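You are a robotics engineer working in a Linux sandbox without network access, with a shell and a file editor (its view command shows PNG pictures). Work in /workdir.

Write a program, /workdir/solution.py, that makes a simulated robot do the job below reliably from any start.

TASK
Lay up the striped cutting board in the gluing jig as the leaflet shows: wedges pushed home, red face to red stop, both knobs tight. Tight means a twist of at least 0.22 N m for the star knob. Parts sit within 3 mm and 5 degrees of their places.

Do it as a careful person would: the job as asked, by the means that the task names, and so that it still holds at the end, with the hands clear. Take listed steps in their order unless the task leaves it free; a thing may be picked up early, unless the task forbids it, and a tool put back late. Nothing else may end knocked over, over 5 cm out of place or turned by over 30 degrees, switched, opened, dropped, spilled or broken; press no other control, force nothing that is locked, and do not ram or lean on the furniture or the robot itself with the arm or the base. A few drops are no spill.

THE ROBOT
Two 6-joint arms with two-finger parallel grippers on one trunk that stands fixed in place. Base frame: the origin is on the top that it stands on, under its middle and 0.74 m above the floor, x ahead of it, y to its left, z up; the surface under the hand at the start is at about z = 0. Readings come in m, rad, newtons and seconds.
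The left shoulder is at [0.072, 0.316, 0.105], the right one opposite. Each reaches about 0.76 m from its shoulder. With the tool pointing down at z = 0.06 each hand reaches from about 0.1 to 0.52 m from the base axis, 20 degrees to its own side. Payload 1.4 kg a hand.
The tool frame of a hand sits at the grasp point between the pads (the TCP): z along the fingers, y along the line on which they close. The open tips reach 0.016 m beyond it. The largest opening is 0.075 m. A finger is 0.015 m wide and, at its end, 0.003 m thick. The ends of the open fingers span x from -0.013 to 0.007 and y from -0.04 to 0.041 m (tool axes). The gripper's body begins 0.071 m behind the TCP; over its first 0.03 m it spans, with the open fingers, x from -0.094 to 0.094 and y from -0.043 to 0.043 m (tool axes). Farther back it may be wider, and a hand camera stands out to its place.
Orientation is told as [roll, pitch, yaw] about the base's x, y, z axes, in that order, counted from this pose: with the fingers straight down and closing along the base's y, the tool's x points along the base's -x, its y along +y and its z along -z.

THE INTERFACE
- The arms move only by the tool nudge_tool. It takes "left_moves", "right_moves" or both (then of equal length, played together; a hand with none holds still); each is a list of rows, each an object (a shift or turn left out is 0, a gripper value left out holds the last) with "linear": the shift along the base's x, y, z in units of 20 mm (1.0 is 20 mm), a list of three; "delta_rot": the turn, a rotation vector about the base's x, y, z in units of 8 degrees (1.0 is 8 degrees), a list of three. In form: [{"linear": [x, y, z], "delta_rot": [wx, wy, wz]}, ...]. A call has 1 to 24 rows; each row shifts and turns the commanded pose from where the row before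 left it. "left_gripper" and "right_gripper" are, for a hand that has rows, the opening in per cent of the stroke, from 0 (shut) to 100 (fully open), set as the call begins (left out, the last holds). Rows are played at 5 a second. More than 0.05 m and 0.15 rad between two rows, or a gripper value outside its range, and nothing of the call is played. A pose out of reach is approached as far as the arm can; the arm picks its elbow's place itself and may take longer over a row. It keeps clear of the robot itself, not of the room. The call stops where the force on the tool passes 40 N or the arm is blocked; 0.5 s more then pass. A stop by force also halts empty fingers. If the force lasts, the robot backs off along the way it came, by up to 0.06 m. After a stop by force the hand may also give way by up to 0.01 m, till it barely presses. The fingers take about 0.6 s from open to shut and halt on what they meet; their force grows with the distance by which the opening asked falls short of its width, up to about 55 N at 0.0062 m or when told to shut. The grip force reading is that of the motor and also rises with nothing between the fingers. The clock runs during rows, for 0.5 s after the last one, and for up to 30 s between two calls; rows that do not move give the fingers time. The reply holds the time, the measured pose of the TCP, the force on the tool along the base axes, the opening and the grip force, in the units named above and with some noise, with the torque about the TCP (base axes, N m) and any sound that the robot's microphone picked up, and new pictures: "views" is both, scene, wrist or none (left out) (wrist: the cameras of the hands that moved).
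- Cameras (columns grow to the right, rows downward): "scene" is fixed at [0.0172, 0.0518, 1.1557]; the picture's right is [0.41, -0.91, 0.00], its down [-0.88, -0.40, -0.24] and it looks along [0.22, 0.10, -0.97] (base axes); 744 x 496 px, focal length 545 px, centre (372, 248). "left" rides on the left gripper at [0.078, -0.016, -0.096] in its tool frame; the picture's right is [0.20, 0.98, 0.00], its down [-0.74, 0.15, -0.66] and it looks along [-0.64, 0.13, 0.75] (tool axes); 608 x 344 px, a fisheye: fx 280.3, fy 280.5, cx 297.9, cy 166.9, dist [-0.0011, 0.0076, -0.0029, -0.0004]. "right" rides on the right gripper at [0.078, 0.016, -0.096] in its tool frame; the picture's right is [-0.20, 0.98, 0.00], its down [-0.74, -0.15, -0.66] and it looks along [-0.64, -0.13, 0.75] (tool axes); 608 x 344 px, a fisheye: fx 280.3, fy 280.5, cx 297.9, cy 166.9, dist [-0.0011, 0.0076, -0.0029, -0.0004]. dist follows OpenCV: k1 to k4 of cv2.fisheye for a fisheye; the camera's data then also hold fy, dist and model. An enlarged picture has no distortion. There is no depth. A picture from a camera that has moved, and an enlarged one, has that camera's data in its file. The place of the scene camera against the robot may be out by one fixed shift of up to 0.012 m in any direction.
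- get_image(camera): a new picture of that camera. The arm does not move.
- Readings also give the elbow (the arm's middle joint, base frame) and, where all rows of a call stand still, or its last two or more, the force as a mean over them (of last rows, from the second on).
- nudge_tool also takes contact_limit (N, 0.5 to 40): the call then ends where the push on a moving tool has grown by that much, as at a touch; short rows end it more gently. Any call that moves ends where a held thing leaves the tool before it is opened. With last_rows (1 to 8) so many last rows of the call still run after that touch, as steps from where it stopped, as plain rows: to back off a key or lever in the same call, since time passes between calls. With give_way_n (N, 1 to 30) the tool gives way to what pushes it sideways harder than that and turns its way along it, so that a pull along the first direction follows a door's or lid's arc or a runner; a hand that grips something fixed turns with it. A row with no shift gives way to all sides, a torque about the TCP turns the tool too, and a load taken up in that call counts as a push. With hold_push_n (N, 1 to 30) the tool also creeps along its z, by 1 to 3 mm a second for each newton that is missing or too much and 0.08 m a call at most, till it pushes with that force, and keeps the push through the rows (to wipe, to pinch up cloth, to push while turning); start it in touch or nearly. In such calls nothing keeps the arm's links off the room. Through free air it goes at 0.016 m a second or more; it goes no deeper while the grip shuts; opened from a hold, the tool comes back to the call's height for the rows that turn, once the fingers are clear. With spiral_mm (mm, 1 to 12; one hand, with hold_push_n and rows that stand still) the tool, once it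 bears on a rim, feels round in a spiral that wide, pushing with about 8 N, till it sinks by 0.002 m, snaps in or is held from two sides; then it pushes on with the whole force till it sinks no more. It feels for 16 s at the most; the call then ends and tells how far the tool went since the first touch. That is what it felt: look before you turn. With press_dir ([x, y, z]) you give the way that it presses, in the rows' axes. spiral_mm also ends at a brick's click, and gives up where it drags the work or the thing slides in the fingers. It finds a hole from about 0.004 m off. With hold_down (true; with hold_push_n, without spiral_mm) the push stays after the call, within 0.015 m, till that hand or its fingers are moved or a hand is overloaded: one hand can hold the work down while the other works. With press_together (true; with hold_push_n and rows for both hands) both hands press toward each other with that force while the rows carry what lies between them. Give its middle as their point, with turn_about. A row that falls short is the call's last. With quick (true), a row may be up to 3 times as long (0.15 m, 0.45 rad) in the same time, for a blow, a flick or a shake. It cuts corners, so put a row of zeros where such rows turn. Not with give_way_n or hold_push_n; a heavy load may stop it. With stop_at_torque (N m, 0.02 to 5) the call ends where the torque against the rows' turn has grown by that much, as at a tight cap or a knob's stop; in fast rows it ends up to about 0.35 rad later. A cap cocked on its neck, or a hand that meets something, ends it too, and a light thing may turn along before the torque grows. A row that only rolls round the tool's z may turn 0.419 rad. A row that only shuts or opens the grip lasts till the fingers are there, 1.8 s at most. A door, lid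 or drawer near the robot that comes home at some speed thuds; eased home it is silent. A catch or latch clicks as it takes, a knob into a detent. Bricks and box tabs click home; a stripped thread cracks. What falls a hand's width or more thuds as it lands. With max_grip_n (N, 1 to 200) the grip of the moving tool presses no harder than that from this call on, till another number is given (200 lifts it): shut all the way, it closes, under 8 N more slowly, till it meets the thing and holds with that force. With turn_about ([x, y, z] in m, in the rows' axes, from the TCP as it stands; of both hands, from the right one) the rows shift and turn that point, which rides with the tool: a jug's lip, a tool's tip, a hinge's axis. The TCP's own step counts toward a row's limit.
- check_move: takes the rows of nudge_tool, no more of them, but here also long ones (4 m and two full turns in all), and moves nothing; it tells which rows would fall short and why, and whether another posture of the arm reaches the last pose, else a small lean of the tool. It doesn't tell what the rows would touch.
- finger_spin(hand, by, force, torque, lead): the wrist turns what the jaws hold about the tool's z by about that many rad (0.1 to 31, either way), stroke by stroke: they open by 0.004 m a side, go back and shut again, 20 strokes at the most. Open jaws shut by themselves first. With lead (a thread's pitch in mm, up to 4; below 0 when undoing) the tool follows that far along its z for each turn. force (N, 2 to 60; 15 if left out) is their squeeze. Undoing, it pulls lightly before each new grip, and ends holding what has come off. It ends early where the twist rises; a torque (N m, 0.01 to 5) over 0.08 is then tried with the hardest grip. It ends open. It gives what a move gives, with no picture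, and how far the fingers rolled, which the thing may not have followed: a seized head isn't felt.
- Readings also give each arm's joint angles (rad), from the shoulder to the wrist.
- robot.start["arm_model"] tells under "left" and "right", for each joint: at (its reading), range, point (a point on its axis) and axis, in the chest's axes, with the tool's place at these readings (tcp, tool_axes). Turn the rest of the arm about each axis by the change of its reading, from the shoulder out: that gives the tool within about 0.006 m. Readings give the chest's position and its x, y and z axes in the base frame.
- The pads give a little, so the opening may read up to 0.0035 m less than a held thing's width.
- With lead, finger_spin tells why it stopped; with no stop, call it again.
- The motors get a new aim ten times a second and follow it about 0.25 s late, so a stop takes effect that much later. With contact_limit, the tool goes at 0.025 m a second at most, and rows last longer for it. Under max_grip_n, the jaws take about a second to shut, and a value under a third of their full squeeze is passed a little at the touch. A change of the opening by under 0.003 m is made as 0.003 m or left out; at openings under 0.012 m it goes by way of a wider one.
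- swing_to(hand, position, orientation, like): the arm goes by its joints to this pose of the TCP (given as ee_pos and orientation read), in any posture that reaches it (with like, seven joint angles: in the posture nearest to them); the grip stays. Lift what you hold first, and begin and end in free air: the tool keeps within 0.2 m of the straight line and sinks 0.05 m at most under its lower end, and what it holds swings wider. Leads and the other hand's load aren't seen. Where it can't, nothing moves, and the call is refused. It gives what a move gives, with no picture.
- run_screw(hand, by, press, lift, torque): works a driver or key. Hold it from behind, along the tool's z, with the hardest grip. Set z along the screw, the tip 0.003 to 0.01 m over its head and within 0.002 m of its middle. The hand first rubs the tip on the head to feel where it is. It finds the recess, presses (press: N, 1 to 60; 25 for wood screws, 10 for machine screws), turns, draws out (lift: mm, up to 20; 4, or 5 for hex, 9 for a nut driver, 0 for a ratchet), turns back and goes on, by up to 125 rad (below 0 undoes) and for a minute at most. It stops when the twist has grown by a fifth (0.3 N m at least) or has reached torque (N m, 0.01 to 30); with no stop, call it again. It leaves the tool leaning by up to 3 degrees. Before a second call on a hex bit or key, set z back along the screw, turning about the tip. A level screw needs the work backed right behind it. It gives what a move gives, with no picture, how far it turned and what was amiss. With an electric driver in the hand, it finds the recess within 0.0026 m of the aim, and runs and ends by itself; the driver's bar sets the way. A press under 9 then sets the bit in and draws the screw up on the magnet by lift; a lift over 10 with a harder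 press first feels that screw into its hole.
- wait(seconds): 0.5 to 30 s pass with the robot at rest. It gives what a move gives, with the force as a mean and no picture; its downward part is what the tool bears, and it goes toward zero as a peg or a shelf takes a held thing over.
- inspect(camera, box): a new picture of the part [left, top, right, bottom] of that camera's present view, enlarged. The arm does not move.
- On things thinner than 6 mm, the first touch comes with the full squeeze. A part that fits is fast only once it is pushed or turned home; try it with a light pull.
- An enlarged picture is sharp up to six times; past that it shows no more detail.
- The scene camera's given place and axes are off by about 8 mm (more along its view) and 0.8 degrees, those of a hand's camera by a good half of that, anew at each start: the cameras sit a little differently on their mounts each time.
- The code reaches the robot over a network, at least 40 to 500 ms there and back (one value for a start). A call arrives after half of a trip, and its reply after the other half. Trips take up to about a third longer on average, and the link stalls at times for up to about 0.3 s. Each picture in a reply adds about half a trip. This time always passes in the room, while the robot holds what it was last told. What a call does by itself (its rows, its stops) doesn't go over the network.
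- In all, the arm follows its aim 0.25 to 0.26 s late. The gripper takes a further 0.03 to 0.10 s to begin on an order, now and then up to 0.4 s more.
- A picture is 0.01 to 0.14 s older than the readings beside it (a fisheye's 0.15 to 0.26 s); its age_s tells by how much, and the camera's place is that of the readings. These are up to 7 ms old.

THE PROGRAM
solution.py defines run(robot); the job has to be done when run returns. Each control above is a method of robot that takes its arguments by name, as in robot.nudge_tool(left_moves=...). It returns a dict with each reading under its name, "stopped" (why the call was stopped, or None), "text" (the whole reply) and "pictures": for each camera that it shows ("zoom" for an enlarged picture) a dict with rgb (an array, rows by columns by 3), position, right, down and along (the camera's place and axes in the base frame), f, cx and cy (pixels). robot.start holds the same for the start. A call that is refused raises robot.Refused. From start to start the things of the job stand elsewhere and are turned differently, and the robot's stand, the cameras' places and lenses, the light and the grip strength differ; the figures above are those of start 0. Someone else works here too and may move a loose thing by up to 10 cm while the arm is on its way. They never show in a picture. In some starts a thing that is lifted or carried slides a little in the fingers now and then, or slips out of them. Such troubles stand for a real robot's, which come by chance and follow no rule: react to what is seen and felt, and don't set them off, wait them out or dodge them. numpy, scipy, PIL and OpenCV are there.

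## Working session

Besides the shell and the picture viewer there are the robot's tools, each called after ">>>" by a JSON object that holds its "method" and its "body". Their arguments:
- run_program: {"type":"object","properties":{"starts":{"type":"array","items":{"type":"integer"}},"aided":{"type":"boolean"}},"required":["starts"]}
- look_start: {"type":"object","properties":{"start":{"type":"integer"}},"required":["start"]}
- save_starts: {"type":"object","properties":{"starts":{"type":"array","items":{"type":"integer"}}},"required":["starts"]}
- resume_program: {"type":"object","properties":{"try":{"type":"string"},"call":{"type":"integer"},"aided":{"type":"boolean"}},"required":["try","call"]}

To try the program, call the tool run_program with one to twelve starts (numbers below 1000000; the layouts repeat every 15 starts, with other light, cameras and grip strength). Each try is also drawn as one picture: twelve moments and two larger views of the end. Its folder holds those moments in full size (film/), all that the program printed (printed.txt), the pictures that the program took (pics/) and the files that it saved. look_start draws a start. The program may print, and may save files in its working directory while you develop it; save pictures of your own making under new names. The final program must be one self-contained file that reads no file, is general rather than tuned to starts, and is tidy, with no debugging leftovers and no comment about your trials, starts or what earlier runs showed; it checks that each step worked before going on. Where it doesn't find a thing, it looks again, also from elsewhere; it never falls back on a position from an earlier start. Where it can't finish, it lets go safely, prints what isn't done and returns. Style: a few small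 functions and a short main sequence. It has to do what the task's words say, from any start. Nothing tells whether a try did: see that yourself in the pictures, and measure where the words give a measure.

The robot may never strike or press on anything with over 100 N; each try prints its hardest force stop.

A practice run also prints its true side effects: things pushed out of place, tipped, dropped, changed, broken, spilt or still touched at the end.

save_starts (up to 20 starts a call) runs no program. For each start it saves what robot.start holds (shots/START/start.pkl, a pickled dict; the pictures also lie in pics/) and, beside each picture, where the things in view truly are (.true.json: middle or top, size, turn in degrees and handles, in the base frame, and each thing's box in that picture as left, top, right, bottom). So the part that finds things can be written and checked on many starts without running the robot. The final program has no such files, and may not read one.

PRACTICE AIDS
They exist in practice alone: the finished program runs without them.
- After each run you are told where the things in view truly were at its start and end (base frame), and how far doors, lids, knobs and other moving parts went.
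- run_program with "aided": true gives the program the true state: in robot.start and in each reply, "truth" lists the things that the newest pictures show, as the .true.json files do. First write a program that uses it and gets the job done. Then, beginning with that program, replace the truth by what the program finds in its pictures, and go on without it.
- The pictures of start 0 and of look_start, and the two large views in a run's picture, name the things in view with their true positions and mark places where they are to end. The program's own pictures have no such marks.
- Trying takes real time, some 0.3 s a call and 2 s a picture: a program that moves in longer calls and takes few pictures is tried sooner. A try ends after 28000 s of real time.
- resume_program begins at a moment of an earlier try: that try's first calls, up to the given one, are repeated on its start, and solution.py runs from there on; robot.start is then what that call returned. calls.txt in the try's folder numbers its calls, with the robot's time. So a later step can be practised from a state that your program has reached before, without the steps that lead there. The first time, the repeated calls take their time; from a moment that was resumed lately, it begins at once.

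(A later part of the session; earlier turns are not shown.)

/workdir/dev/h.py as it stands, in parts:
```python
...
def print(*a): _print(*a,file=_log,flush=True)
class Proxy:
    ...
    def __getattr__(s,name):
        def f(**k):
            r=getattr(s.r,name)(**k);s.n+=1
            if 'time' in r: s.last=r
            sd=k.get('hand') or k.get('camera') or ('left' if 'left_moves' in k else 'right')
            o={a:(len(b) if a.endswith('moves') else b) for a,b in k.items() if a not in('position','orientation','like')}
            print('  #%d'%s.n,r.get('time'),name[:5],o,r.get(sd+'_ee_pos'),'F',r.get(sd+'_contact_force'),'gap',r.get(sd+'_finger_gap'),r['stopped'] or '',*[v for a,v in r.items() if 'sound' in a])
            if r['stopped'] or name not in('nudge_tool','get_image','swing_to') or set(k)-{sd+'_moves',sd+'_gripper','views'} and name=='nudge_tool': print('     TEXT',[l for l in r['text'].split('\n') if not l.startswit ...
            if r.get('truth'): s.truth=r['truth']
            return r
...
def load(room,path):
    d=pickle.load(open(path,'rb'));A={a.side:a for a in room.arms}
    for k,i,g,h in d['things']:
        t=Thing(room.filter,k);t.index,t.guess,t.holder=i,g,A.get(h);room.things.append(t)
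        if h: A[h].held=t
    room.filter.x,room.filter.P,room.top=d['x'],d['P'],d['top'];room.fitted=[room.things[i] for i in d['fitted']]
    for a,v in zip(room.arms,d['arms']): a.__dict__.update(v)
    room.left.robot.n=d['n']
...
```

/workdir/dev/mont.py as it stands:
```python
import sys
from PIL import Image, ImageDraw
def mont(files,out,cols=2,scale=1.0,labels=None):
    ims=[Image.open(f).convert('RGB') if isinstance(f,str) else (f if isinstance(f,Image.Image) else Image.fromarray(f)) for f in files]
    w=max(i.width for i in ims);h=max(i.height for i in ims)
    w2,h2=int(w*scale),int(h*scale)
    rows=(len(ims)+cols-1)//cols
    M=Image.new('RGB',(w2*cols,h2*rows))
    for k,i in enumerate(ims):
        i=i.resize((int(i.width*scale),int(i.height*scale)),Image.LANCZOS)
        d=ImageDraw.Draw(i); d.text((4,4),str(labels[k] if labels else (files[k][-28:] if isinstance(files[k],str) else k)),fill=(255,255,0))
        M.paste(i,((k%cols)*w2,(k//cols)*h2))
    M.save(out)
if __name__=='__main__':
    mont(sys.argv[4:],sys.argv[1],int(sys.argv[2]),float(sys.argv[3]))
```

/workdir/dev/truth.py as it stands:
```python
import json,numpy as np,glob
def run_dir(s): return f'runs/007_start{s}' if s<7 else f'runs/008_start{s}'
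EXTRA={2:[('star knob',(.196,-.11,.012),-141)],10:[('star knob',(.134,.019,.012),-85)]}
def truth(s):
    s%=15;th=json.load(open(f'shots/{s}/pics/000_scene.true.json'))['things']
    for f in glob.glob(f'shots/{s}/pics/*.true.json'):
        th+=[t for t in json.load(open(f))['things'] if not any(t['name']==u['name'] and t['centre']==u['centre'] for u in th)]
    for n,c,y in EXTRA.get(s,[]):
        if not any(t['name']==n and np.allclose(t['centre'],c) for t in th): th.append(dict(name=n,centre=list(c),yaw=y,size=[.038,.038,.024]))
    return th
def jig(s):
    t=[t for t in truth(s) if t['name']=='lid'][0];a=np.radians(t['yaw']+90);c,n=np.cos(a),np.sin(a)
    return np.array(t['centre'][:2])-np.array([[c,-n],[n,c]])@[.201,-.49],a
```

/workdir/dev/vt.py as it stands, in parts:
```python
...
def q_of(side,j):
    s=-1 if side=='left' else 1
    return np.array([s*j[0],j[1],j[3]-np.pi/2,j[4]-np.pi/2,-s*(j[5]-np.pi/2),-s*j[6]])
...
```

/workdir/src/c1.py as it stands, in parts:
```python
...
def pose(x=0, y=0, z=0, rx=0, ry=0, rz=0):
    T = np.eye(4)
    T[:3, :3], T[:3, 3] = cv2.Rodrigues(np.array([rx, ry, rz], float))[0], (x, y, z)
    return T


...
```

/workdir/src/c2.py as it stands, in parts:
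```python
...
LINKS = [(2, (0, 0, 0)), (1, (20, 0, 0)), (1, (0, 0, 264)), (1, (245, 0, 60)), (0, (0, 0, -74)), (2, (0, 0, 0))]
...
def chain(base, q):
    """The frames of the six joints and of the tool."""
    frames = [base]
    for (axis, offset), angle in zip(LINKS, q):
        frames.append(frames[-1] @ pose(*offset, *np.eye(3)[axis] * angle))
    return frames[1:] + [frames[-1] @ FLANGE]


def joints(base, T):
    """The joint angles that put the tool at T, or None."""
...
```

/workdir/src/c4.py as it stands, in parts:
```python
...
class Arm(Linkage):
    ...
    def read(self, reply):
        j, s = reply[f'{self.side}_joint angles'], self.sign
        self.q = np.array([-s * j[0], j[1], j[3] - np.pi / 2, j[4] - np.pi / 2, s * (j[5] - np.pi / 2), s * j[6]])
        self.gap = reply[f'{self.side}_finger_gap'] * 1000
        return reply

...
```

```bash
cd /workdir; grep -n "checkpoint" runs/011_start0/log.txt; sed -n '/< survey/,/checkpoint c1/p' runs/011_start0/log.txt | cut -c1-190 | sed "s/left_moves/L/;s/right_moves/R/;s/nudge //"
```

```text
215:=== checkpoint c0 call 36
317:=== checkpoint c1 call 86
412:=== checkpoint c2 call 129
< survey cpu 30.7 
  thing jig [429.   228.49   0.32] [0.08 0.04 0.09] in jig [0. 0. 0. 0. 0. 0.]
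  thing leaflet [589.59 200.62   0.27] [ 0.13  0.18 -4.01] in jig [160.55 -28.13   0.11   0.05   0.13  -4.1 ]
  thing walnut [135.85  49.64   0.19] [  0.01   0.08 -89.11] in jig [-293.43 -178.39   -0.12   -0.02   -0.02  -89.21]
  thing caul [328.01 -62.7   -0.44] [ 0.09 -0.11 90.58] in jig [-101.45 -291.03   -0.44   -0.01   -0.08   90.5 ]
  thing padauk [224.04 543.33  -0.09] [ 0.    0.03 89.06] in jig [-204.46  315.16   -0.99   -0.09    0.06   88.97]
  thing maple [512.94 519.26  -0.18] [ 0.04  0.03 -0.87] in jig [ 84.39 290.64  -0.83  -0.04  -0.01  -0.96]
  thing maple [224.53 -77.52  -0.08] [ -0.08   0.01 -83.69] in jig [-204.95 -305.68   -0.15   -0.11   -0.08  -83.78]
  thing cherry [300.3  509.54  -0.13] [ -0.03  -0.02 -74.08] in jig [-128.26  281.25   -0.93   -0.06   -0.11  -74.18]
  thing cherry [180.61 403.33  -0.27] [ -0.09   0.03 -91.32] in jig [-248.11  175.24   -1.01   -0.12   -0.07  -91.42]
  thing tub [ 634.39 -264.98   -0.07] [-0.03  0.03  2.89] in jig [ 204.6  -493.8     0.43   -0.11   -0.01    2.8 ]
  thing wedge [402.19 -44.58   0.  ] [ -0.12   0.08 179.82] in jig [ -27.25 -273.02    0.03   -0.19    0.2   179.74]
  thing wedge [ 447.14 -186.4     0.13] [ -0.     0.03 -61.46] in jig [  17.48 -414.92    0.38   -0.05   -0.05  -61.56]
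  thing knob [ 488.38 -297.4     0.01] [  -0.02   -0.09 -130.86] in jig [  58.55 -525.98    0.44   -0.01   -0.2  -130.96]
  thing knob [ 381.17 -247.32    0.1 ] [ -0.02  -0.02 -16.08] in jig [ -48.59 -475.73    0.38   -0.09   -0.08  -16.18]
=== checkpoint c0 call 36
=== fit cherry
> pick  cherry 
> approach  cherry 
  #37 131.4 {'L': 5, 'left_gripper': 100.0} [0.186, 0.5893, 0.3129] F [0.3, -0.3, 0.2] gap 0.075 
  #38 136.9 {'L': 24} [0.1477, 0.5027, 0.1806] F [3.4, 1.3, 2.1] gap 0.075 
  #39 141.2 {'L': 18} [0.1783, 0.439, 0.1226] F [2.7, 1.2, 1.1] gap 0.075 
  #40 142.1 {'L': 1, 'views': 'wrist'} [0.1783, 0.439, 0.1225] F [3.6, 1.7, 2.1] gap 0.075 
    measure#40 padauk True share 0.89 moved [-0.13 -2.19 -0.1  -0.09  0.02 -0.28]
    measure#40 maple True share 0.99 moved [ 0.56  0.25  0.6   0.06 -0.1   0.01]
    measure#40 cherry True share 1.00 moved [-0.32  0.2  -0.15  0.03  0.02  0.01]
     seek #40 cherry 0.75 [182.87 420.77] 89
    measure#40 cherry True share 1.00 moved [-17.78   1.53  -0.29  -0.03   0.01  -0.79]
< approach cpu 0.5 ('cost 0.5', 'left', array([22.,  0., 30.,  0.,  0.,  0.]), 44)
  #41 144.4 {'L': 5, 'left_gripper': 58.666666666666664} [0.1782, 0.4387, 0.1225] F [3.3, 3.3, 2.4] gap 0.044 
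  #42 147.1 {'L': 10} [0.1795, 0.4415, 0.0597] F [1.4, -0.2, 2.8] gap 0.044 
    miss [ 0.63 -1.21  0.93] [-0.38 -0.19 -0.05] dq [-0.04  0.02 -0.17  0.35 -0.38 -0.01]
  #43 148.3 {'L': 3} [0.1795, 0.442, 0.0592] F [0.9, -0.7, 1.9] gap 0.044 
    settled [ 0.36 -1.06 -0.13] [-0.27 -0.13 -0.05] droop [ 0.04 -0.02  0.13 -0.28  0.3   0.01]
  #44 150.4 {'L': 7} [0.1793, 0.443, 0.0305] F [0.4, -1.2, 1.8] gap 0.044 
    miss [ 0.38 -0.96 -1.26] [-0.41 -0.04 -0.11] dq [-0.04  0.34  0.12 -0.15 -0.27 -0.07]
  #45 152.3 {'L': 5, 'left_gripper': 0.0} [0.1792, 0.4429, 0.0305] F [0.7, 0.5, 2.8] gap 0.0275 
  #46 155.8 {'L': 14} [0.1805, 0.4407, 0.1407] F [-1.1, -0.6, -3.9] gap 0.0275 
    miss [ 1.44  0.26 -1.72] [-0.01  0.04 -0.17] dq [-0.34  0.24  0.22 -0.44  0.02  0.17]
> check_hold left
  #47 156.6 {'L': 1, 'views': 'wrist'} [0.1803, 0.4408, 0.1409] F [-0.8, -1.3, -3.4] gap 0.0275 
    measure#47 cherry True share 0.99 moved [ 0.6   0.79 -1.76 -0.43 -0.59 -0.57]
< check_hold cpu 0.1 [20.86 -0.8  30.26  0.42  0.59  0.56]
< pick cpu 0.6 
> hover left 
  #48 162.7 {'L': 24} [0.2725, 0.3378, 0.2158] F [-2.9, 0.2, -4.6] gap 0.0275 
  #49 168.3 {'L': 24} [0.3222, 0.297, 0.2168] F [-4.2, 1.8, -4.7] gap 0.0275 
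  #50 173.8 {'L': 24} [0.4013, 0.1982, 0.1749] F [-1.0, -0.1, -0.7] gap 0.0275 
  #51 175.4 {'L': 5} [0.4118, 0.2043, 0.1327] F [-0.6, 0.5, 0.3] gap 0.0275 
  #52 177.7 {'L': 8} [0.4136, 0.2027, 0.0896] F [-0.6, -0.3, 0.5] gap 0.0275 
    miss [-0.59 -1.68 -0.14] [-0.2  -0.15  0.12] dq [-0.22 -0.14  0.17 -0.24 -0.13  0.34]
> check_hold left
  #53 178.6 {'L': 1, 'views': 'wrist'} [0.4138, 0.2027, 0.0895] F [0.8, -0.7, 0.8] gap 0.0275 
    measure#53 cherry True share 0.99 moved [-1.32 -1.05  2.98  0.45  1.12  0.48]
< check_hold cpu 0.0 [21.64  0.27 27.71 -0.03 -0.53  0.09]
    measure#53 jig True share 0.72 moved [-1.46  1.02  1.83 -0.34 -0.1   0.28]
  #54 180.0 {'L': 3} [0.4131, 0.2036, 0.0867] F [3.4, -2.5, -0.1] gap 0.0275 
    miss [-0.92 -3.04 -2.63] [-0.22  0.26 -0.34] dq [-0.38  0.22  0.25 -0.33 -0.32  0.03]
  #55 181.3 {'L': 3} [0.4135, 0.2051, 0.0869] F [2.3, -2.7, -0.7] gap 0.0275 
  #56 182.5 {'L': 3} [0.4136, 0.207, 0.0872] F [0.3, -1.2, -2.5] gap 0.0275 
  #57 183.8 {'L': 3} [0.4128, 0.2084, 0.0878] F [-0.8, 0.3, -3.8] gap 0.0275 
  #58 185.1 {'L': 3} [0.415, 0.2073, 0.0905] F [-1.1, 0.5, -3.9] gap 0.0275 
  #59 186.3 {'L': 3} [0.4152, 0.2065, 0.0907] F [3.3, -1.7, -1.8] gap 0.0275 
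  #60 187.6 {'L': 3} [0.4147, 0.2067, 0.0904] F [6.7, -3.0, -0.9] gap 0.0275 
    settled [0.62 0.05 0.25] [ 0.07 -0.06  0.34] droop [ 0.29 -0.88 -0.1  -0.04  0.5   0.46]
< hover cpu 0.6 
  #61 189.2 {'L': 5} [0.4127, 0.2078, 0.0704] F [1.8, -1.3, 0.1] gap 0.0275 
    miss [-1.73  1.11  1.8 ] [ 0.05 -0.12  0.34] dq [ 0.03 -0.52  0.33  0.1   0.08  0.31]
  #62 190.5 {'L': 3} [0.4125, 0.2072, 0.0701] F [-1.4, 0.1, -1.3] gap 0.0275 
  #63 191.8 {'L': 3} [0.4129, 0.2072, 0.0702] F [-4.5, 0.6, -2.0] gap 0.0275 
  #64 193.0 {'L': 3} [0.4149, 0.2064, 0.0703] F [-5.6, 2.0, -2.5] gap 0.0275 
  #65 194.3 {'L': 3} [0.4161, 0.2054, 0.0701] F [-3.0, 1.2, -1.1] gap 0.0275 
  #66 195.6 {'L': 3} [0.4157, 0.2064, 0.0672] F [-4.3, 0.9, -0.7] gap 0.0275 
  #67 196.8 {'L': 3} [0.4154, 0.2061, 0.0677] F [-1.1, 0.1, -0.9] gap 0.0275 
    settled [ 0.95 -0.22 -0.61] [ 0.2  -0.02 -0.35] droop [ 0.03  0.49 -0.52  0.3   0.87  0.23]
  #68 201.3 {'L': 19} [0.4138, 0.1998, 0.0509] F [4.8, -4.0, 3.6] gap 0.0275 
    miss [-0.7  -0.69  3.31] [0.95 0.19 0.2 ] dq [-0.5   0.28 -1.01  1.25  0.8   0.7 ]
> release left 
  #69 202.9 {'L': 5, 'left_gripper': 46.0} [0.4134, 0.2007, 0.049] F [2.8, -3.0, 1.5] gap 0.0345 
  #70 204.2 {'L': 3} [0.4128, 0.2028, 0.0511] F [-4.6, 2.1, -1.2] gap 0.0345 
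    miss [-0.53  2.09  1.84] [ 1.18 -0.   -0.13] dq [-0.23  0.06 -0.29  0.67  1.09  0.11]
    settled [-0.53  2.09  1.84] [ 1.18 -0.   -0.13] droop [ 0.03  0.49 -0.52  0.3   0.87  0.23]
  #71 207.3 {'L': 12} [0.413, 0.2048, 0.131] F [-1.7, 0.9, -2.2] gap 0.0345 
    miss [ 0.89  3.48 -7.8 ] [ 1.82  1.   -0.14] dq [-0.05  1.3   0.35 -0.02  1.31 -0.07]
  #72 209.1 {'L': 5, 'left_gripper': 100.0} [0.4129, 0.2046, 0.1334] F [-1.5, 1.0, -3.1] gap 0.0745 
< release cpu 0.0 
> inspect  cherry 
  #73 211.4 {'L': 8} [0.4132, 0.2752, 0.1359] F [5.8, -2.0, 3.0] gap 0.0745 
  #74 212.3 {'L': 1, 'views': 'wrist'} [0.4133, 0.2752, 0.1359] F [6.1, -2.4, 1.9] gap 0.0745 
    measure#74 jig True share 0.85 moved [-0.14 -1.15 -0.5  -0.1   0.13 -0.3 ]
    measure#74 cherry True share 1.00 moved [-2.89  0.3   0.49  0.28 -0.07 -0.05]
< inspect cpu 0.2 
released [-1.72 -9.65  2.21  0.    0.02  0.  ]
> push_strip  cherry 
  #75 214.7 {'L': 5, 'left_gripper': 0.0} [0.4131, 0.2753, 0.1358] F [4.7, -1.7, 1.5] gap 0.0 
  #76 220.2 {'L': 24} [0.3573, 0.2489, 0.122] F [4.7, -0.9, 1.0] gap 0.0 
  #77 225.3 {'L': 22} [0.3875, 0.2316, 0.1185] F [4.3, -0.6, 1.3] gap 0.0 
  #78 227.5 {'L': 8} [0.3883, 0.2314, 0.0788] F [0.7, -0.6, 2.0] gap 0.0 
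    miss [0.33 3.72 1.98] [1.27 0.17 0.82] dq [-0.06 -0.02 -0.69  1.02  1.38  0.66]
  #79 228.8 {'L': 3} [0.3884, 0.2261, 0.0776] F [-1.6, -0.8, 2.5] gap 0.0 
  #80 230.1 {'L': 3} [0.3884, 0.2279, 0.0764] F [-1.6, -0.1, 1.5] gap 0.0 
    settled [ 0.42 -0.19 -0.23] [ 0.07  0.03 -0.08] droop [ 0.04  0.48  0.22 -0.51  0.27 -0.17]
  #81 233.7 {'L': 15} [0.4024, 0.2269, 0.0436] F [-4.7, -1.5, -0.5] gap 0.0 
    miss [-5.82 -1.03 -2.84] [ 0.27  0.95 -0.59] dq [-0.33 -0.1   0.6   0.46  0.12 -0.28]
  #82 235.2 {'L': 4} [0.3971, 0.2272, 0.0406] F [4.3, -0.6, 0.2] gap 0.0 
    miss [-2.03 -0.49 -5.89] [ 0.25  0.77 -0.59] dq [-0.17  0.79  0.38 -0.4   0.09 -0.44]
  #83 238.1 {'L': 11} [0.3975, 0.2277, 0.1206] F [0.1, 0.4, -2.4] gap 0.0 
    miss [-0.18 -0.27 -6.13] [ 0.24  0.76 -0.53] dq [-0.09  0.81  0.38 -0.43  0.09 -0.46]
  #84 240.3 {'L': 5, 'left_gripper': 100.0} [0.3974, 0.2273, 0.1214] F [-0.2, -0.4, -2.5] gap 0.075 
< push_strip cpu 0.1 
> inspect  cherry 
  #85 243.4 {'L': 12} [0.4204, 0.183, 0.1354] F [-5.1, 2.1, -2.8] gap 0.075 
  #86 244.3 {'L': 1, 'views': 'wrist'} [0.4205, 0.1829, 0.1355] F [-4.7, 1.7, -2.4] gap 0.075 
    measure#86 jig True share 0.78 moved [ 1.31 -0.94 -0.45  0.12 -0.32 -0.06]
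    measure#86 cherry True share 1.00 moved [ 2.95 -0.34  1.57 -0.2  -0.47 -0.17]
< inspect cpu 0.2 
pushed [ 2.89 -0.34  1.58 -0.   -0.01 -0.  ]
=== checkpoint c1 call 86
```

```bash
cd /workdir; sed -n '/checkpoint c1/,/checkpoint c2/p' runs/011_start0/log.txt | cut -c1-170 | sed "s/left_moves/L/;s/right_moves/R/;s/nudge //" | grep -v "'L': 3}" | head -75; ls runs/011_start0/o*.png | tail -12 | tr '\n' ' '
```

```text
=== checkpoint c1 call 86
=== fit maple
> pick  maple 
> approach  maple 
  #87 246.3 {'L': 5, 'left_gripper': 100.0} [0.4206, 0.1828, 0.1355] F [-4.7, 2.1, -2.2] gap 0.075 
  #88 251.8 {'L': 24} [0.3533, 0.0254, 0.1388] F [-5.9, 4.1, -2.6] gap 0.075 
  #89 257.4 {'L': 24} [0.2494, -0.0932, 0.1288] F [-3.4, 7.7, -3.8] gap 0.075 
  #90 259.2 {'L': 6} [0.2233, -0.118, 0.1273] F [-3.2, 9.2, -4.1] gap 0.075 
  #91 260.1 {'L': 1, 'views': 'wrist'} [0.2233, -0.118, 0.1273] F [-3.4, 8.3, -3.5] gap 0.075 
    measure#91 caul True share 1.00 moved [-1.96  1.19  0.65 -0.    0.26 -0.22]
    measure#91 wedge True share 1.00 moved [-0.29 -0.62 -0.14  0.01 -0.03  0.02]
    measure#91 wedge True share 0.97 moved [-0.24  0.22 -0.35 -0.03 -0.02 -0.05]
     seek #91 maple 0.63 [ 228.25 -105.28] 97
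    measure#91 maple True share 0.80 moved [ 0.02  0.91  0.03  0.    0.   -1.06]
< approach cpu 0.5 ('cost 1.4', 'left', array([ 20.61,   0.  ,  29.88,   0.  , -10.  ,   0.  ]), 42)
  #92 262.5 {'L': 5, 'left_gripper': 56.0} [0.2236, -0.1188, 0.1285] F [-0.3, -0.7, 1.3] gap 0.042 
  #93 265.3 {'L': 11} [0.2255, -0.145, 0.0586] F [0.9, -1.6, 1.4] gap 0.042 
    miss [-0.64  0.57 -9.41] [ 0.81  0.22 -0.27] dq [-0.1   0.82  0.72 -0.71  0.04 -0.19]
    settled [-0.44 -0.13 -0.18] [-0.08  0.02 -0.19] droop [ 0.23 -1.21  0.51 -0.64  0.4   0.23]
  #97 271.2 {'L': 7} [0.2255, -0.1443, 0.0387] F [2.6, -5.3, 1.8] gap 0.042 
    miss [-1.35  1.51 -1.73] [-0.08  0.08  0.09] dq [-0.05 -0.55  1.35 -0.88 -0.08  0.17]
  #98 273.0 {'L': 5, 'left_gripper': 0.0} [0.2257, -0.1443, 0.0388] F [1.9, -6.0, 1.3] gap 0.0173 
  #99 276.5 {'L': 14} [0.2284, -0.1431, 0.1612] F [1.1, -3.3, 0.9] gap 0.0173 
    miss [ 1.45 -0.48  9.12] [-1.84 -0.64  0.22] dq [ 0.18 -2.    1.51 -1.51 -0.02  0.07]
> check_hold left
  #100 277.4 {'L': 1, 'views': 'wrist'} [0.2284, -0.143, 0.1611] F [1.2, -2.7, 1.9] gap 0.0173 
    measure#100 maple True share 0.88 moved [ 0.03  0.64  2.2  -0.4   0.04 -0.28]
< check_hold cpu 0.1 [ 18.84  -0.72  25.96   0.42 -10.05   0.24]
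< pick cpu 0.6 
> hover left 
  #101 283.1 {'L': 24} [0.3932, 0.1861, 0.1362] F [5.9, -2.4, 1.5] gap 0.0173 
  #102 284.5 {'L': 4} [0.3918, 0.2084, 0.1323] F [4.8, -2.2, 2.0] gap 0.0173 
  #103 286.8 {'L': 8} [0.3909, 0.2083, 0.0888] F [1.9, -2.3, 2.4] gap 0.0173 
    miss [-0.59  0.38  0.35] [-0.41 -0.29  0.32] dq [ 0.18 -0.51  0.51 -0.45 -0.28  0.16]
> check_hold left
  #104 287.7 {'L': 1, 'views': 'wrist'} [0.3909, 0.2084, 0.0888] F [2.0, -1.2, 1.3] gap 0.0173 
    measure#104 maple True share 0.93 moved [-0.37  0.18 -0.21  0.09  0.48  0.08]
< check_hold cpu 0.0 [ 18.99  -0.88  26.33   0.32 -10.52   0.17]
    measure#104 jig True share 0.71 moved [-0.41  0.58  1.18 -0.11 -0.01  0.23]
    miss [ 0.24  0.37 -0.52] [-0.31 -0.36  0.09] dq [ 0.17 -0.36  0.54 -0.64 -0.18 -0.07]
    settled [ 0.24  0.37 -0.52] [-0.31 -0.36  0.09] droop [ 0.23 -1.21  0.51 -0.64  0.4   0.23]
< hover cpu 0.3 
  #106 290.8 {'L': 5} [0.3909, 0.2096, 0.0719] F [0.0, -1.1, 1.7] gap 0.0173 
    miss [-0.15  0.2   3.22] [-0.49 -0.83  0.15] dq [ 0.12 -1.03  0.5  -0.44 -0.18  0.04]
    settled [-0.21 -0.09 -0.09] [-0.09 -0.07  0.04] droop [ 0.03 -0.02  0.38 -0.5   0.7   0.12]
  #111 300.3 {'L': 19} [0.3895, 0.2011, 0.0506] F [3.6, -4.1, 4.5] gap 0.0173 
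    miss [-1.38 -1.76  3.07] [ 1.16 -0.16 -0.1 ] dq [-0.97 -0.16 -0.47  0.7   1.19  0.8 ]
> release left 
  #112 302.2 {'L': 5, 'left_gripper': 32.4} [0.3902, 0.2033, 0.0479] F [1.8, -2.1, 1.7] gap 0.0245 
    miss [-2.09  1.88 -2.62] [ 0.99  0.09 -0.12] dq [-0.29 -0.    0.68 -0.3   0.92  0.11]
    settled [-2.09  1.88 -2.62] [ 0.99  0.09 -0.12] droop [ 0.03 -0.02  0.38 -0.5   0.7   0.12]
  #114 306.5 {'L': 12} [0.3896, 0.2055, 0.1316] F [0.2, -0.1, -2.3] gap 0.0245 
    miss [ 0.73  1.95 -6.33] [1.06 0.29 0.11] dq [-0.11  0.54  0.84 -0.79  0.92  0.17]
  #115 308.6 {'L': 5, 'left_gripper': 100.0} [0.3895, 0.2056, 0.1319] F [-0.4, 0.7, -3.9] gap 0.075 
< release cpu 0.0 
> inspect  maple 
  #116 310.5 {'L': 6} [0.3894, 0.2683, 0.1356] F [4.8, -1.3, 2.2] gap 0.075 
  #117 311.3 {'L': 1, 'views': 'wrist'} [0.3893, 0.2684, 0.1356] F [4.9, -2.3, 2.1] gap 0.075 
    measure#117 jig True share 0.86 moved [-0.58 -0.65 -1.17 -0.06  0.2  -0.24]
    measure#117 maple True share 0.85 moved [-4.27  0.43 -1.63  0.06  0.91 -0.21]
< inspect cpu 0.2 
released [-2.07 -9.84 -0.08  0.    0.04 -0.01]
> push_strip  maple 
  #118 313.6 {'L': 5, 'left_gripper': 0.0} [0.3896, 0.2695, 0.1357] F [4.2, -2.4, 1.0] gap 0.0 
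  #119 319.2 {'L': 24} [0.3352, 0.2453, 0.1202] F [3.6, -1.6, 2.3] gap 0.0 
  #120 324.0 {'L': 21} [0.3681, 0.229, 0.1183] F [4.5, -2.0, 1.5] gap 0.0 
  #121 326.3 {'L': 8} [0.3695, 0.2302, 0.0743] F [-0.3, -0.9, 2.4] gap 0.0 
    miss [ 0.7   2.7  -1.65] [ 0.93 -0.55  0.88] dq [-0.13 -0.36  0.65 -0.73  1.16  0.82]
    settled [-0.42 -1.27  0.54] [-0.18  0.11 -0.26] droop [ 0.23  0.34 -0.66  0.67 -0.05 -0.47]
  #124 332.5 {'L': 15} [0.3841, 0.2261, 0.0466] F [-5.4, -1.6, -0.2] gap 0.0 
    miss [-5.61 -1.75  0.85] [-0.1   0.99 -0.61] dq [-0.28 -0.31 -0.02  1.3  -0.27 -0.29]
  #125 334.0 {'L': 4} [0.3788, 0.2257, 0.0443] F [5.2, -0.7, 0.0] gap 0.0 
    miss [-1.27 -2.15 -0.83] [-0.13  1.04 -0.56] dq [-0.26  0.78 -0.76  0.99 -0.3  -0.25]
  #126 336.8 {'L': 11} [0.3786, 0.227, 0.1229] F [0.6, 0.5, -2.8] gap 0.0 
    miss [-0.7  -0.66 -2.87] [-0.13  0.98 -0.38] dq [ 0.03  0.81 -0.26  0.4  -0.3  -0.37]
runs/011_start0/o033.png runs/011_start0/o035.png runs/011_start0/o040.png runs/011_start0/o047.png runs/011_start0/o053.png runs/011_start0/o074.png runs/011_start0/o086.png runs/011_start0/o091.png runs/011_start0/o100.png runs/011_start0/o104.png runs/011_start0/o117.png runs/011_start0/o129.png 
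```

```bash
cd /workdir; python3 dev/mont.py dev/m1.png 2 1 runs/011_start0/o0{47,53,74,91}.png runs/011_start0/o1{04,17}.png
```

```text
(no output)
```

View /workdir/dev/m1.png

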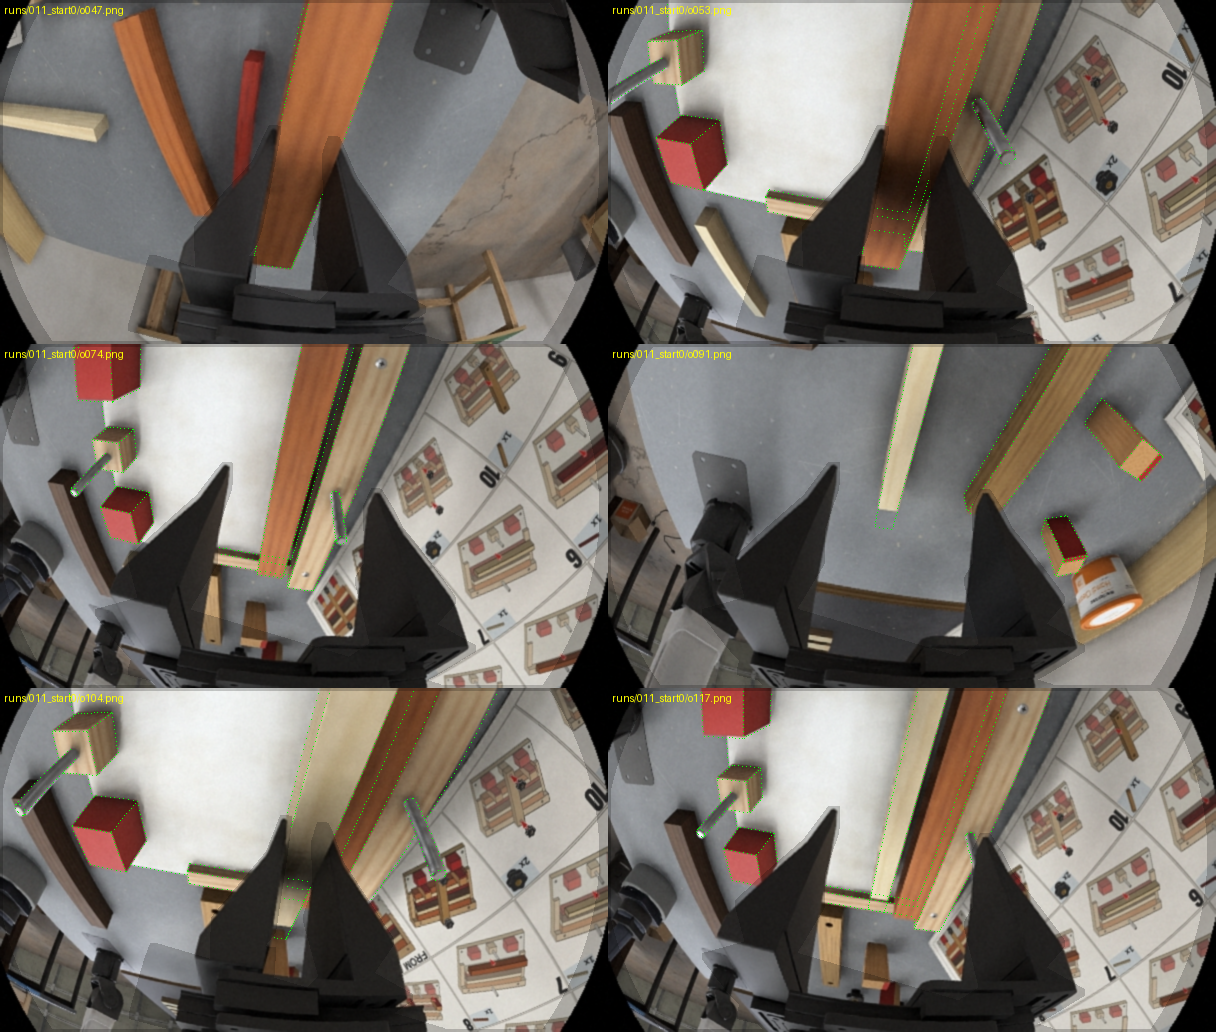

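```bash
cd /workdir; cat dev/e4.py; cut -c1-200 runs/006_start14/out.txt | head -50
```

```text
def run(robot):
    L=Arm(robot,'left');f=open('out.txt','w')
    import builtins,functools
    pr=functools.partial(builtins.print,file=f);globals()['print']=lambda *a,**k:None
    np.set_printoptions(precision=2,suppress=True,linewidth=170)
    Q=lambda:ik('left',read_pose(L.r,'left'))
    L.go(tool((.34,.23,.13),-90,0,0),'a',rest=4)
    c=ik('left',L.cmd);q0=Q()
    for d in [.2]*11+[-.2]*14:
        c=c+np.radians(d);L.play([fk('left',c)]*2);pr('stair',np.degrees(c-q0),np.degrees(Q()-q0))
    rng=np.random.default_rng(0)
    for k in range(4):
        T=tool(np.array([.34,.23,.13])+rng.uniform(-.02,.02,3),-90+rng.uniform(-10,10));t=ik('left',T);c=t.copy()
        if k<2: L.goq(c,rest=2)
        else:
            L.goq(c,rest=0);L.play([fk('left',c+np.radians(a)*(-1)**i) for i,a in enumerate(np.linspace(2.,.3,12))]+[T]*2)
        for i in range(5):
            e=t-Q();pr('servo',k,np.degrees(e),(T[:3,3]-fk('left',Q())[:3,3])*1000);c+=e;L.play([fk('left',c)]*2)
    f.close()
stair [ 0.56 -1.39  1.5   0.33  0.58 -0.66] [ 0.13 -0.05  0.48 -0.04  0.02 -0.01]
stair [ 0.76 -1.19  1.7   0.53  0.78 -0.46] [ 0.19 -0.    0.63  0.17  0.28 -0.08]
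stair [ 0.96 -0.99  1.9   0.73  0.98 -0.26] [ 0.44 -0.06  1.02  0.3   0.64 -0.02]
stair [ 1.16 -0.79  2.1   0.93  1.18 -0.06] [ 0.91 -0.1   1.19  0.59  0.6  -0.09]
stair [ 1.36 -0.59  2.3   1.13  1.38  0.14] [ 0.98 -0.13  1.59  0.85  0.76 -0.03]
stair [ 1.56 -0.39  2.5   1.33  1.58  0.34] [ 1.02 -0.09  1.74  0.87  1.23  0.13]
stair [ 1.76 -0.19  2.7   1.53  1.78  0.54] [ 1.44 -0.15  2.34  0.86  1.31  0.18]
stair [1.96 0.01 2.9  1.73 1.98 0.74] [ 1.71 -0.12  2.68  0.93  1.31  0.16]
stair [2.16 0.21 3.1  1.93 2.18 0.94] [ 1.89 -0.1   2.68  1.38  1.53  0.35]
stair [2.36 0.41 3.3  2.13 2.38 1.14] [ 2.04 -0.16  2.82  1.52  1.86  0.58]
stair [2.56 0.61 3.5  2.33 2.58 1.34] [ 2.21 -0.01  2.83  1.84  2.06  0.96]
stair [2.36 0.41 3.3  2.13 2.38 1.14] [ 2.16 -0.08  2.94  1.91  2.13  1.13]
stair [2.16 0.21 3.1  1.93 2.18 0.94] [ 2.06 -0.06  2.92  1.91  2.13  1.12]
stair [1.96 0.01 2.9  1.73 1.98 0.74] [ 2.01 -0.07  2.88  1.95  2.14  1.05]
stair [ 1.76 -0.19  2.7   1.53  1.78  0.54] [ 2.   -0.06  2.88  1.96  2.01  1.  ]
stair [ 1.56 -0.39  2.5   1.33  1.58  0.34] [ 1.9  -0.09  2.88  1.92  2.05  0.81]
stair [ 1.36 -0.59  2.3   1.13  1.38  0.14] [ 1.66 -0.1   2.8   1.38  2.02  0.78]
stair [ 1.16 -0.79  2.1   0.93  1.18 -0.06] [ 1.44 -0.06  2.72  1.36  1.61  0.69]
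stair [ 0.96 -0.99  1.9   0.73  0.98 -0.26] [ 1.11 -0.05  2.31  1.29  1.57  0.6 ]
stair [ 0.76 -1.19  1.7   0.53  0.78 -0.46] [ 0.95 -0.23  2.43  0.76  1.42  0.05]
stair [ 0.56 -1.39  1.5   0.33  0.58 -0.66] [ 0.65 -0.12  2.29  0.85  1.27 -0.01]
stair [ 0.36 -1.59  1.3   0.13  0.38 -0.86] [ 0.64 -0.34  1.88  0.68  0.87 -0.21]
stair [ 0.16 -1.79  1.1  -0.07  0.18 -1.06] [ 0.62 -0.72  1.72  0.54  0.54 -0.44]
stair [-0.04 -1.99  0.9  -0.27 -0.02 -1.26] [-0.06 -0.79  1.7   0.36  0.66 -0.5 ]
stair [-0.24 -2.19  0.7  -0.47 -0.22 -1.46] [-0.05 -0.95  1.18  0.35  0.33 -0.8 ]
servo 0 [-0.16 -0.02  0.52 -0.49  0.   -0.79] [ 0.18 -0.81 -2.16]
servo 0 [-0.06 -0.1   0.13 -0.14  0.03  0.08] [-0.12 -0.21 -0.06]
servo 0 [-0.07 -0.01  0.09  0.06  0.08  0.32] [-0.82  0.19 -0.26]
servo 0 [ 0.02 -0.02 -0.13  0.17  0.11  0.29] [-0.22  0.49  0.74]
servo 0 [ 0.26  0.   -0.46  0.46  0.    0.28] [0.28 1.29 2.04]
servo 1 [ 0.3   0.5  -0.43  0.35 -0.05  0.29] [ 0.53  1.21 -0.53]
servo 1 [ 0.06  0.25 -0.26  0.27  0.02  0.25] [-0.07  0.31 -0.03]
servo 1 [-0.13  0.02 -0.03  0.02  0.    0.15] [-0.17 -0.69  0.07]
servo 1 [-0.14 -0.02  0.05 -0.14  0.04  0.04] [ 0.23 -0.69 -0.13]
servo 1 [-0.11 -0.05  0.09 -0.14  0.04 -0.1 ] [ 0.23 -0.49 -0.13]
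```

```bash
cd /workdir; cat > dev/t2.py <<'E'
exec(open('dev/vt.py').read().split("if __name__")[0])
import glob
X=[]
for f in glob.glob('runs/00[578]_start*/log.pkl'):
    for d in pickle.load(open(f,'rb')):
        if 'left_joint angles' not in d or d['stopped']: continue
        sd=d['side'];b=pose(60,300*(1 if sd=='left' else -1),105)
        q=q_of(sd,d[sd+'_joint angles']);C=d['cmd'].copy();C[:3,3]*=1000;c=joints(b,C)
        if c is None or abs(c-q).max()>.05: continue
        fr=chain(b,q);F=np.array(d.get(sd+'_mean force',d[sd+'_contact_force']));M=np.array(d[sd+'_moment'])
        tau=[f_[:3,ax]@(np.cross((fr[-1]-f_)[:3,3]/1000,F)+M) for f_,(ax,_) in zip(fr,LINKS)]
        X.append(np.r_[c-q,tau])
X=np.array(X)
for j in range(6):
    k=np.polyfit(X[:,j],X[:,6+j],1);print(j,k,np.corrcoef(X[:,j],X[:,6+j])[0,1],np.std(X[:,6+j]))
E
OMP_NUM_THREADS=1 python3 dev/t2.py
```

```text
0 [-17.59   0.05] -0.24279494267610677 0.42495761035607044
1 [18.21  0.15] 0.6139242387308548 0.3087885690588012
2 [-61.66  -0.14] -0.7299434290707362 0.9853543109697837
3 [22.67 -0.07] 0.4660398398088345 0.6219405053741153
4 [-1.9  -0.01] -0.14295134227613598 0.16410515744333548
5 [-0.19  0.02] -0.019329460551887737 0.10752229331869559
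```

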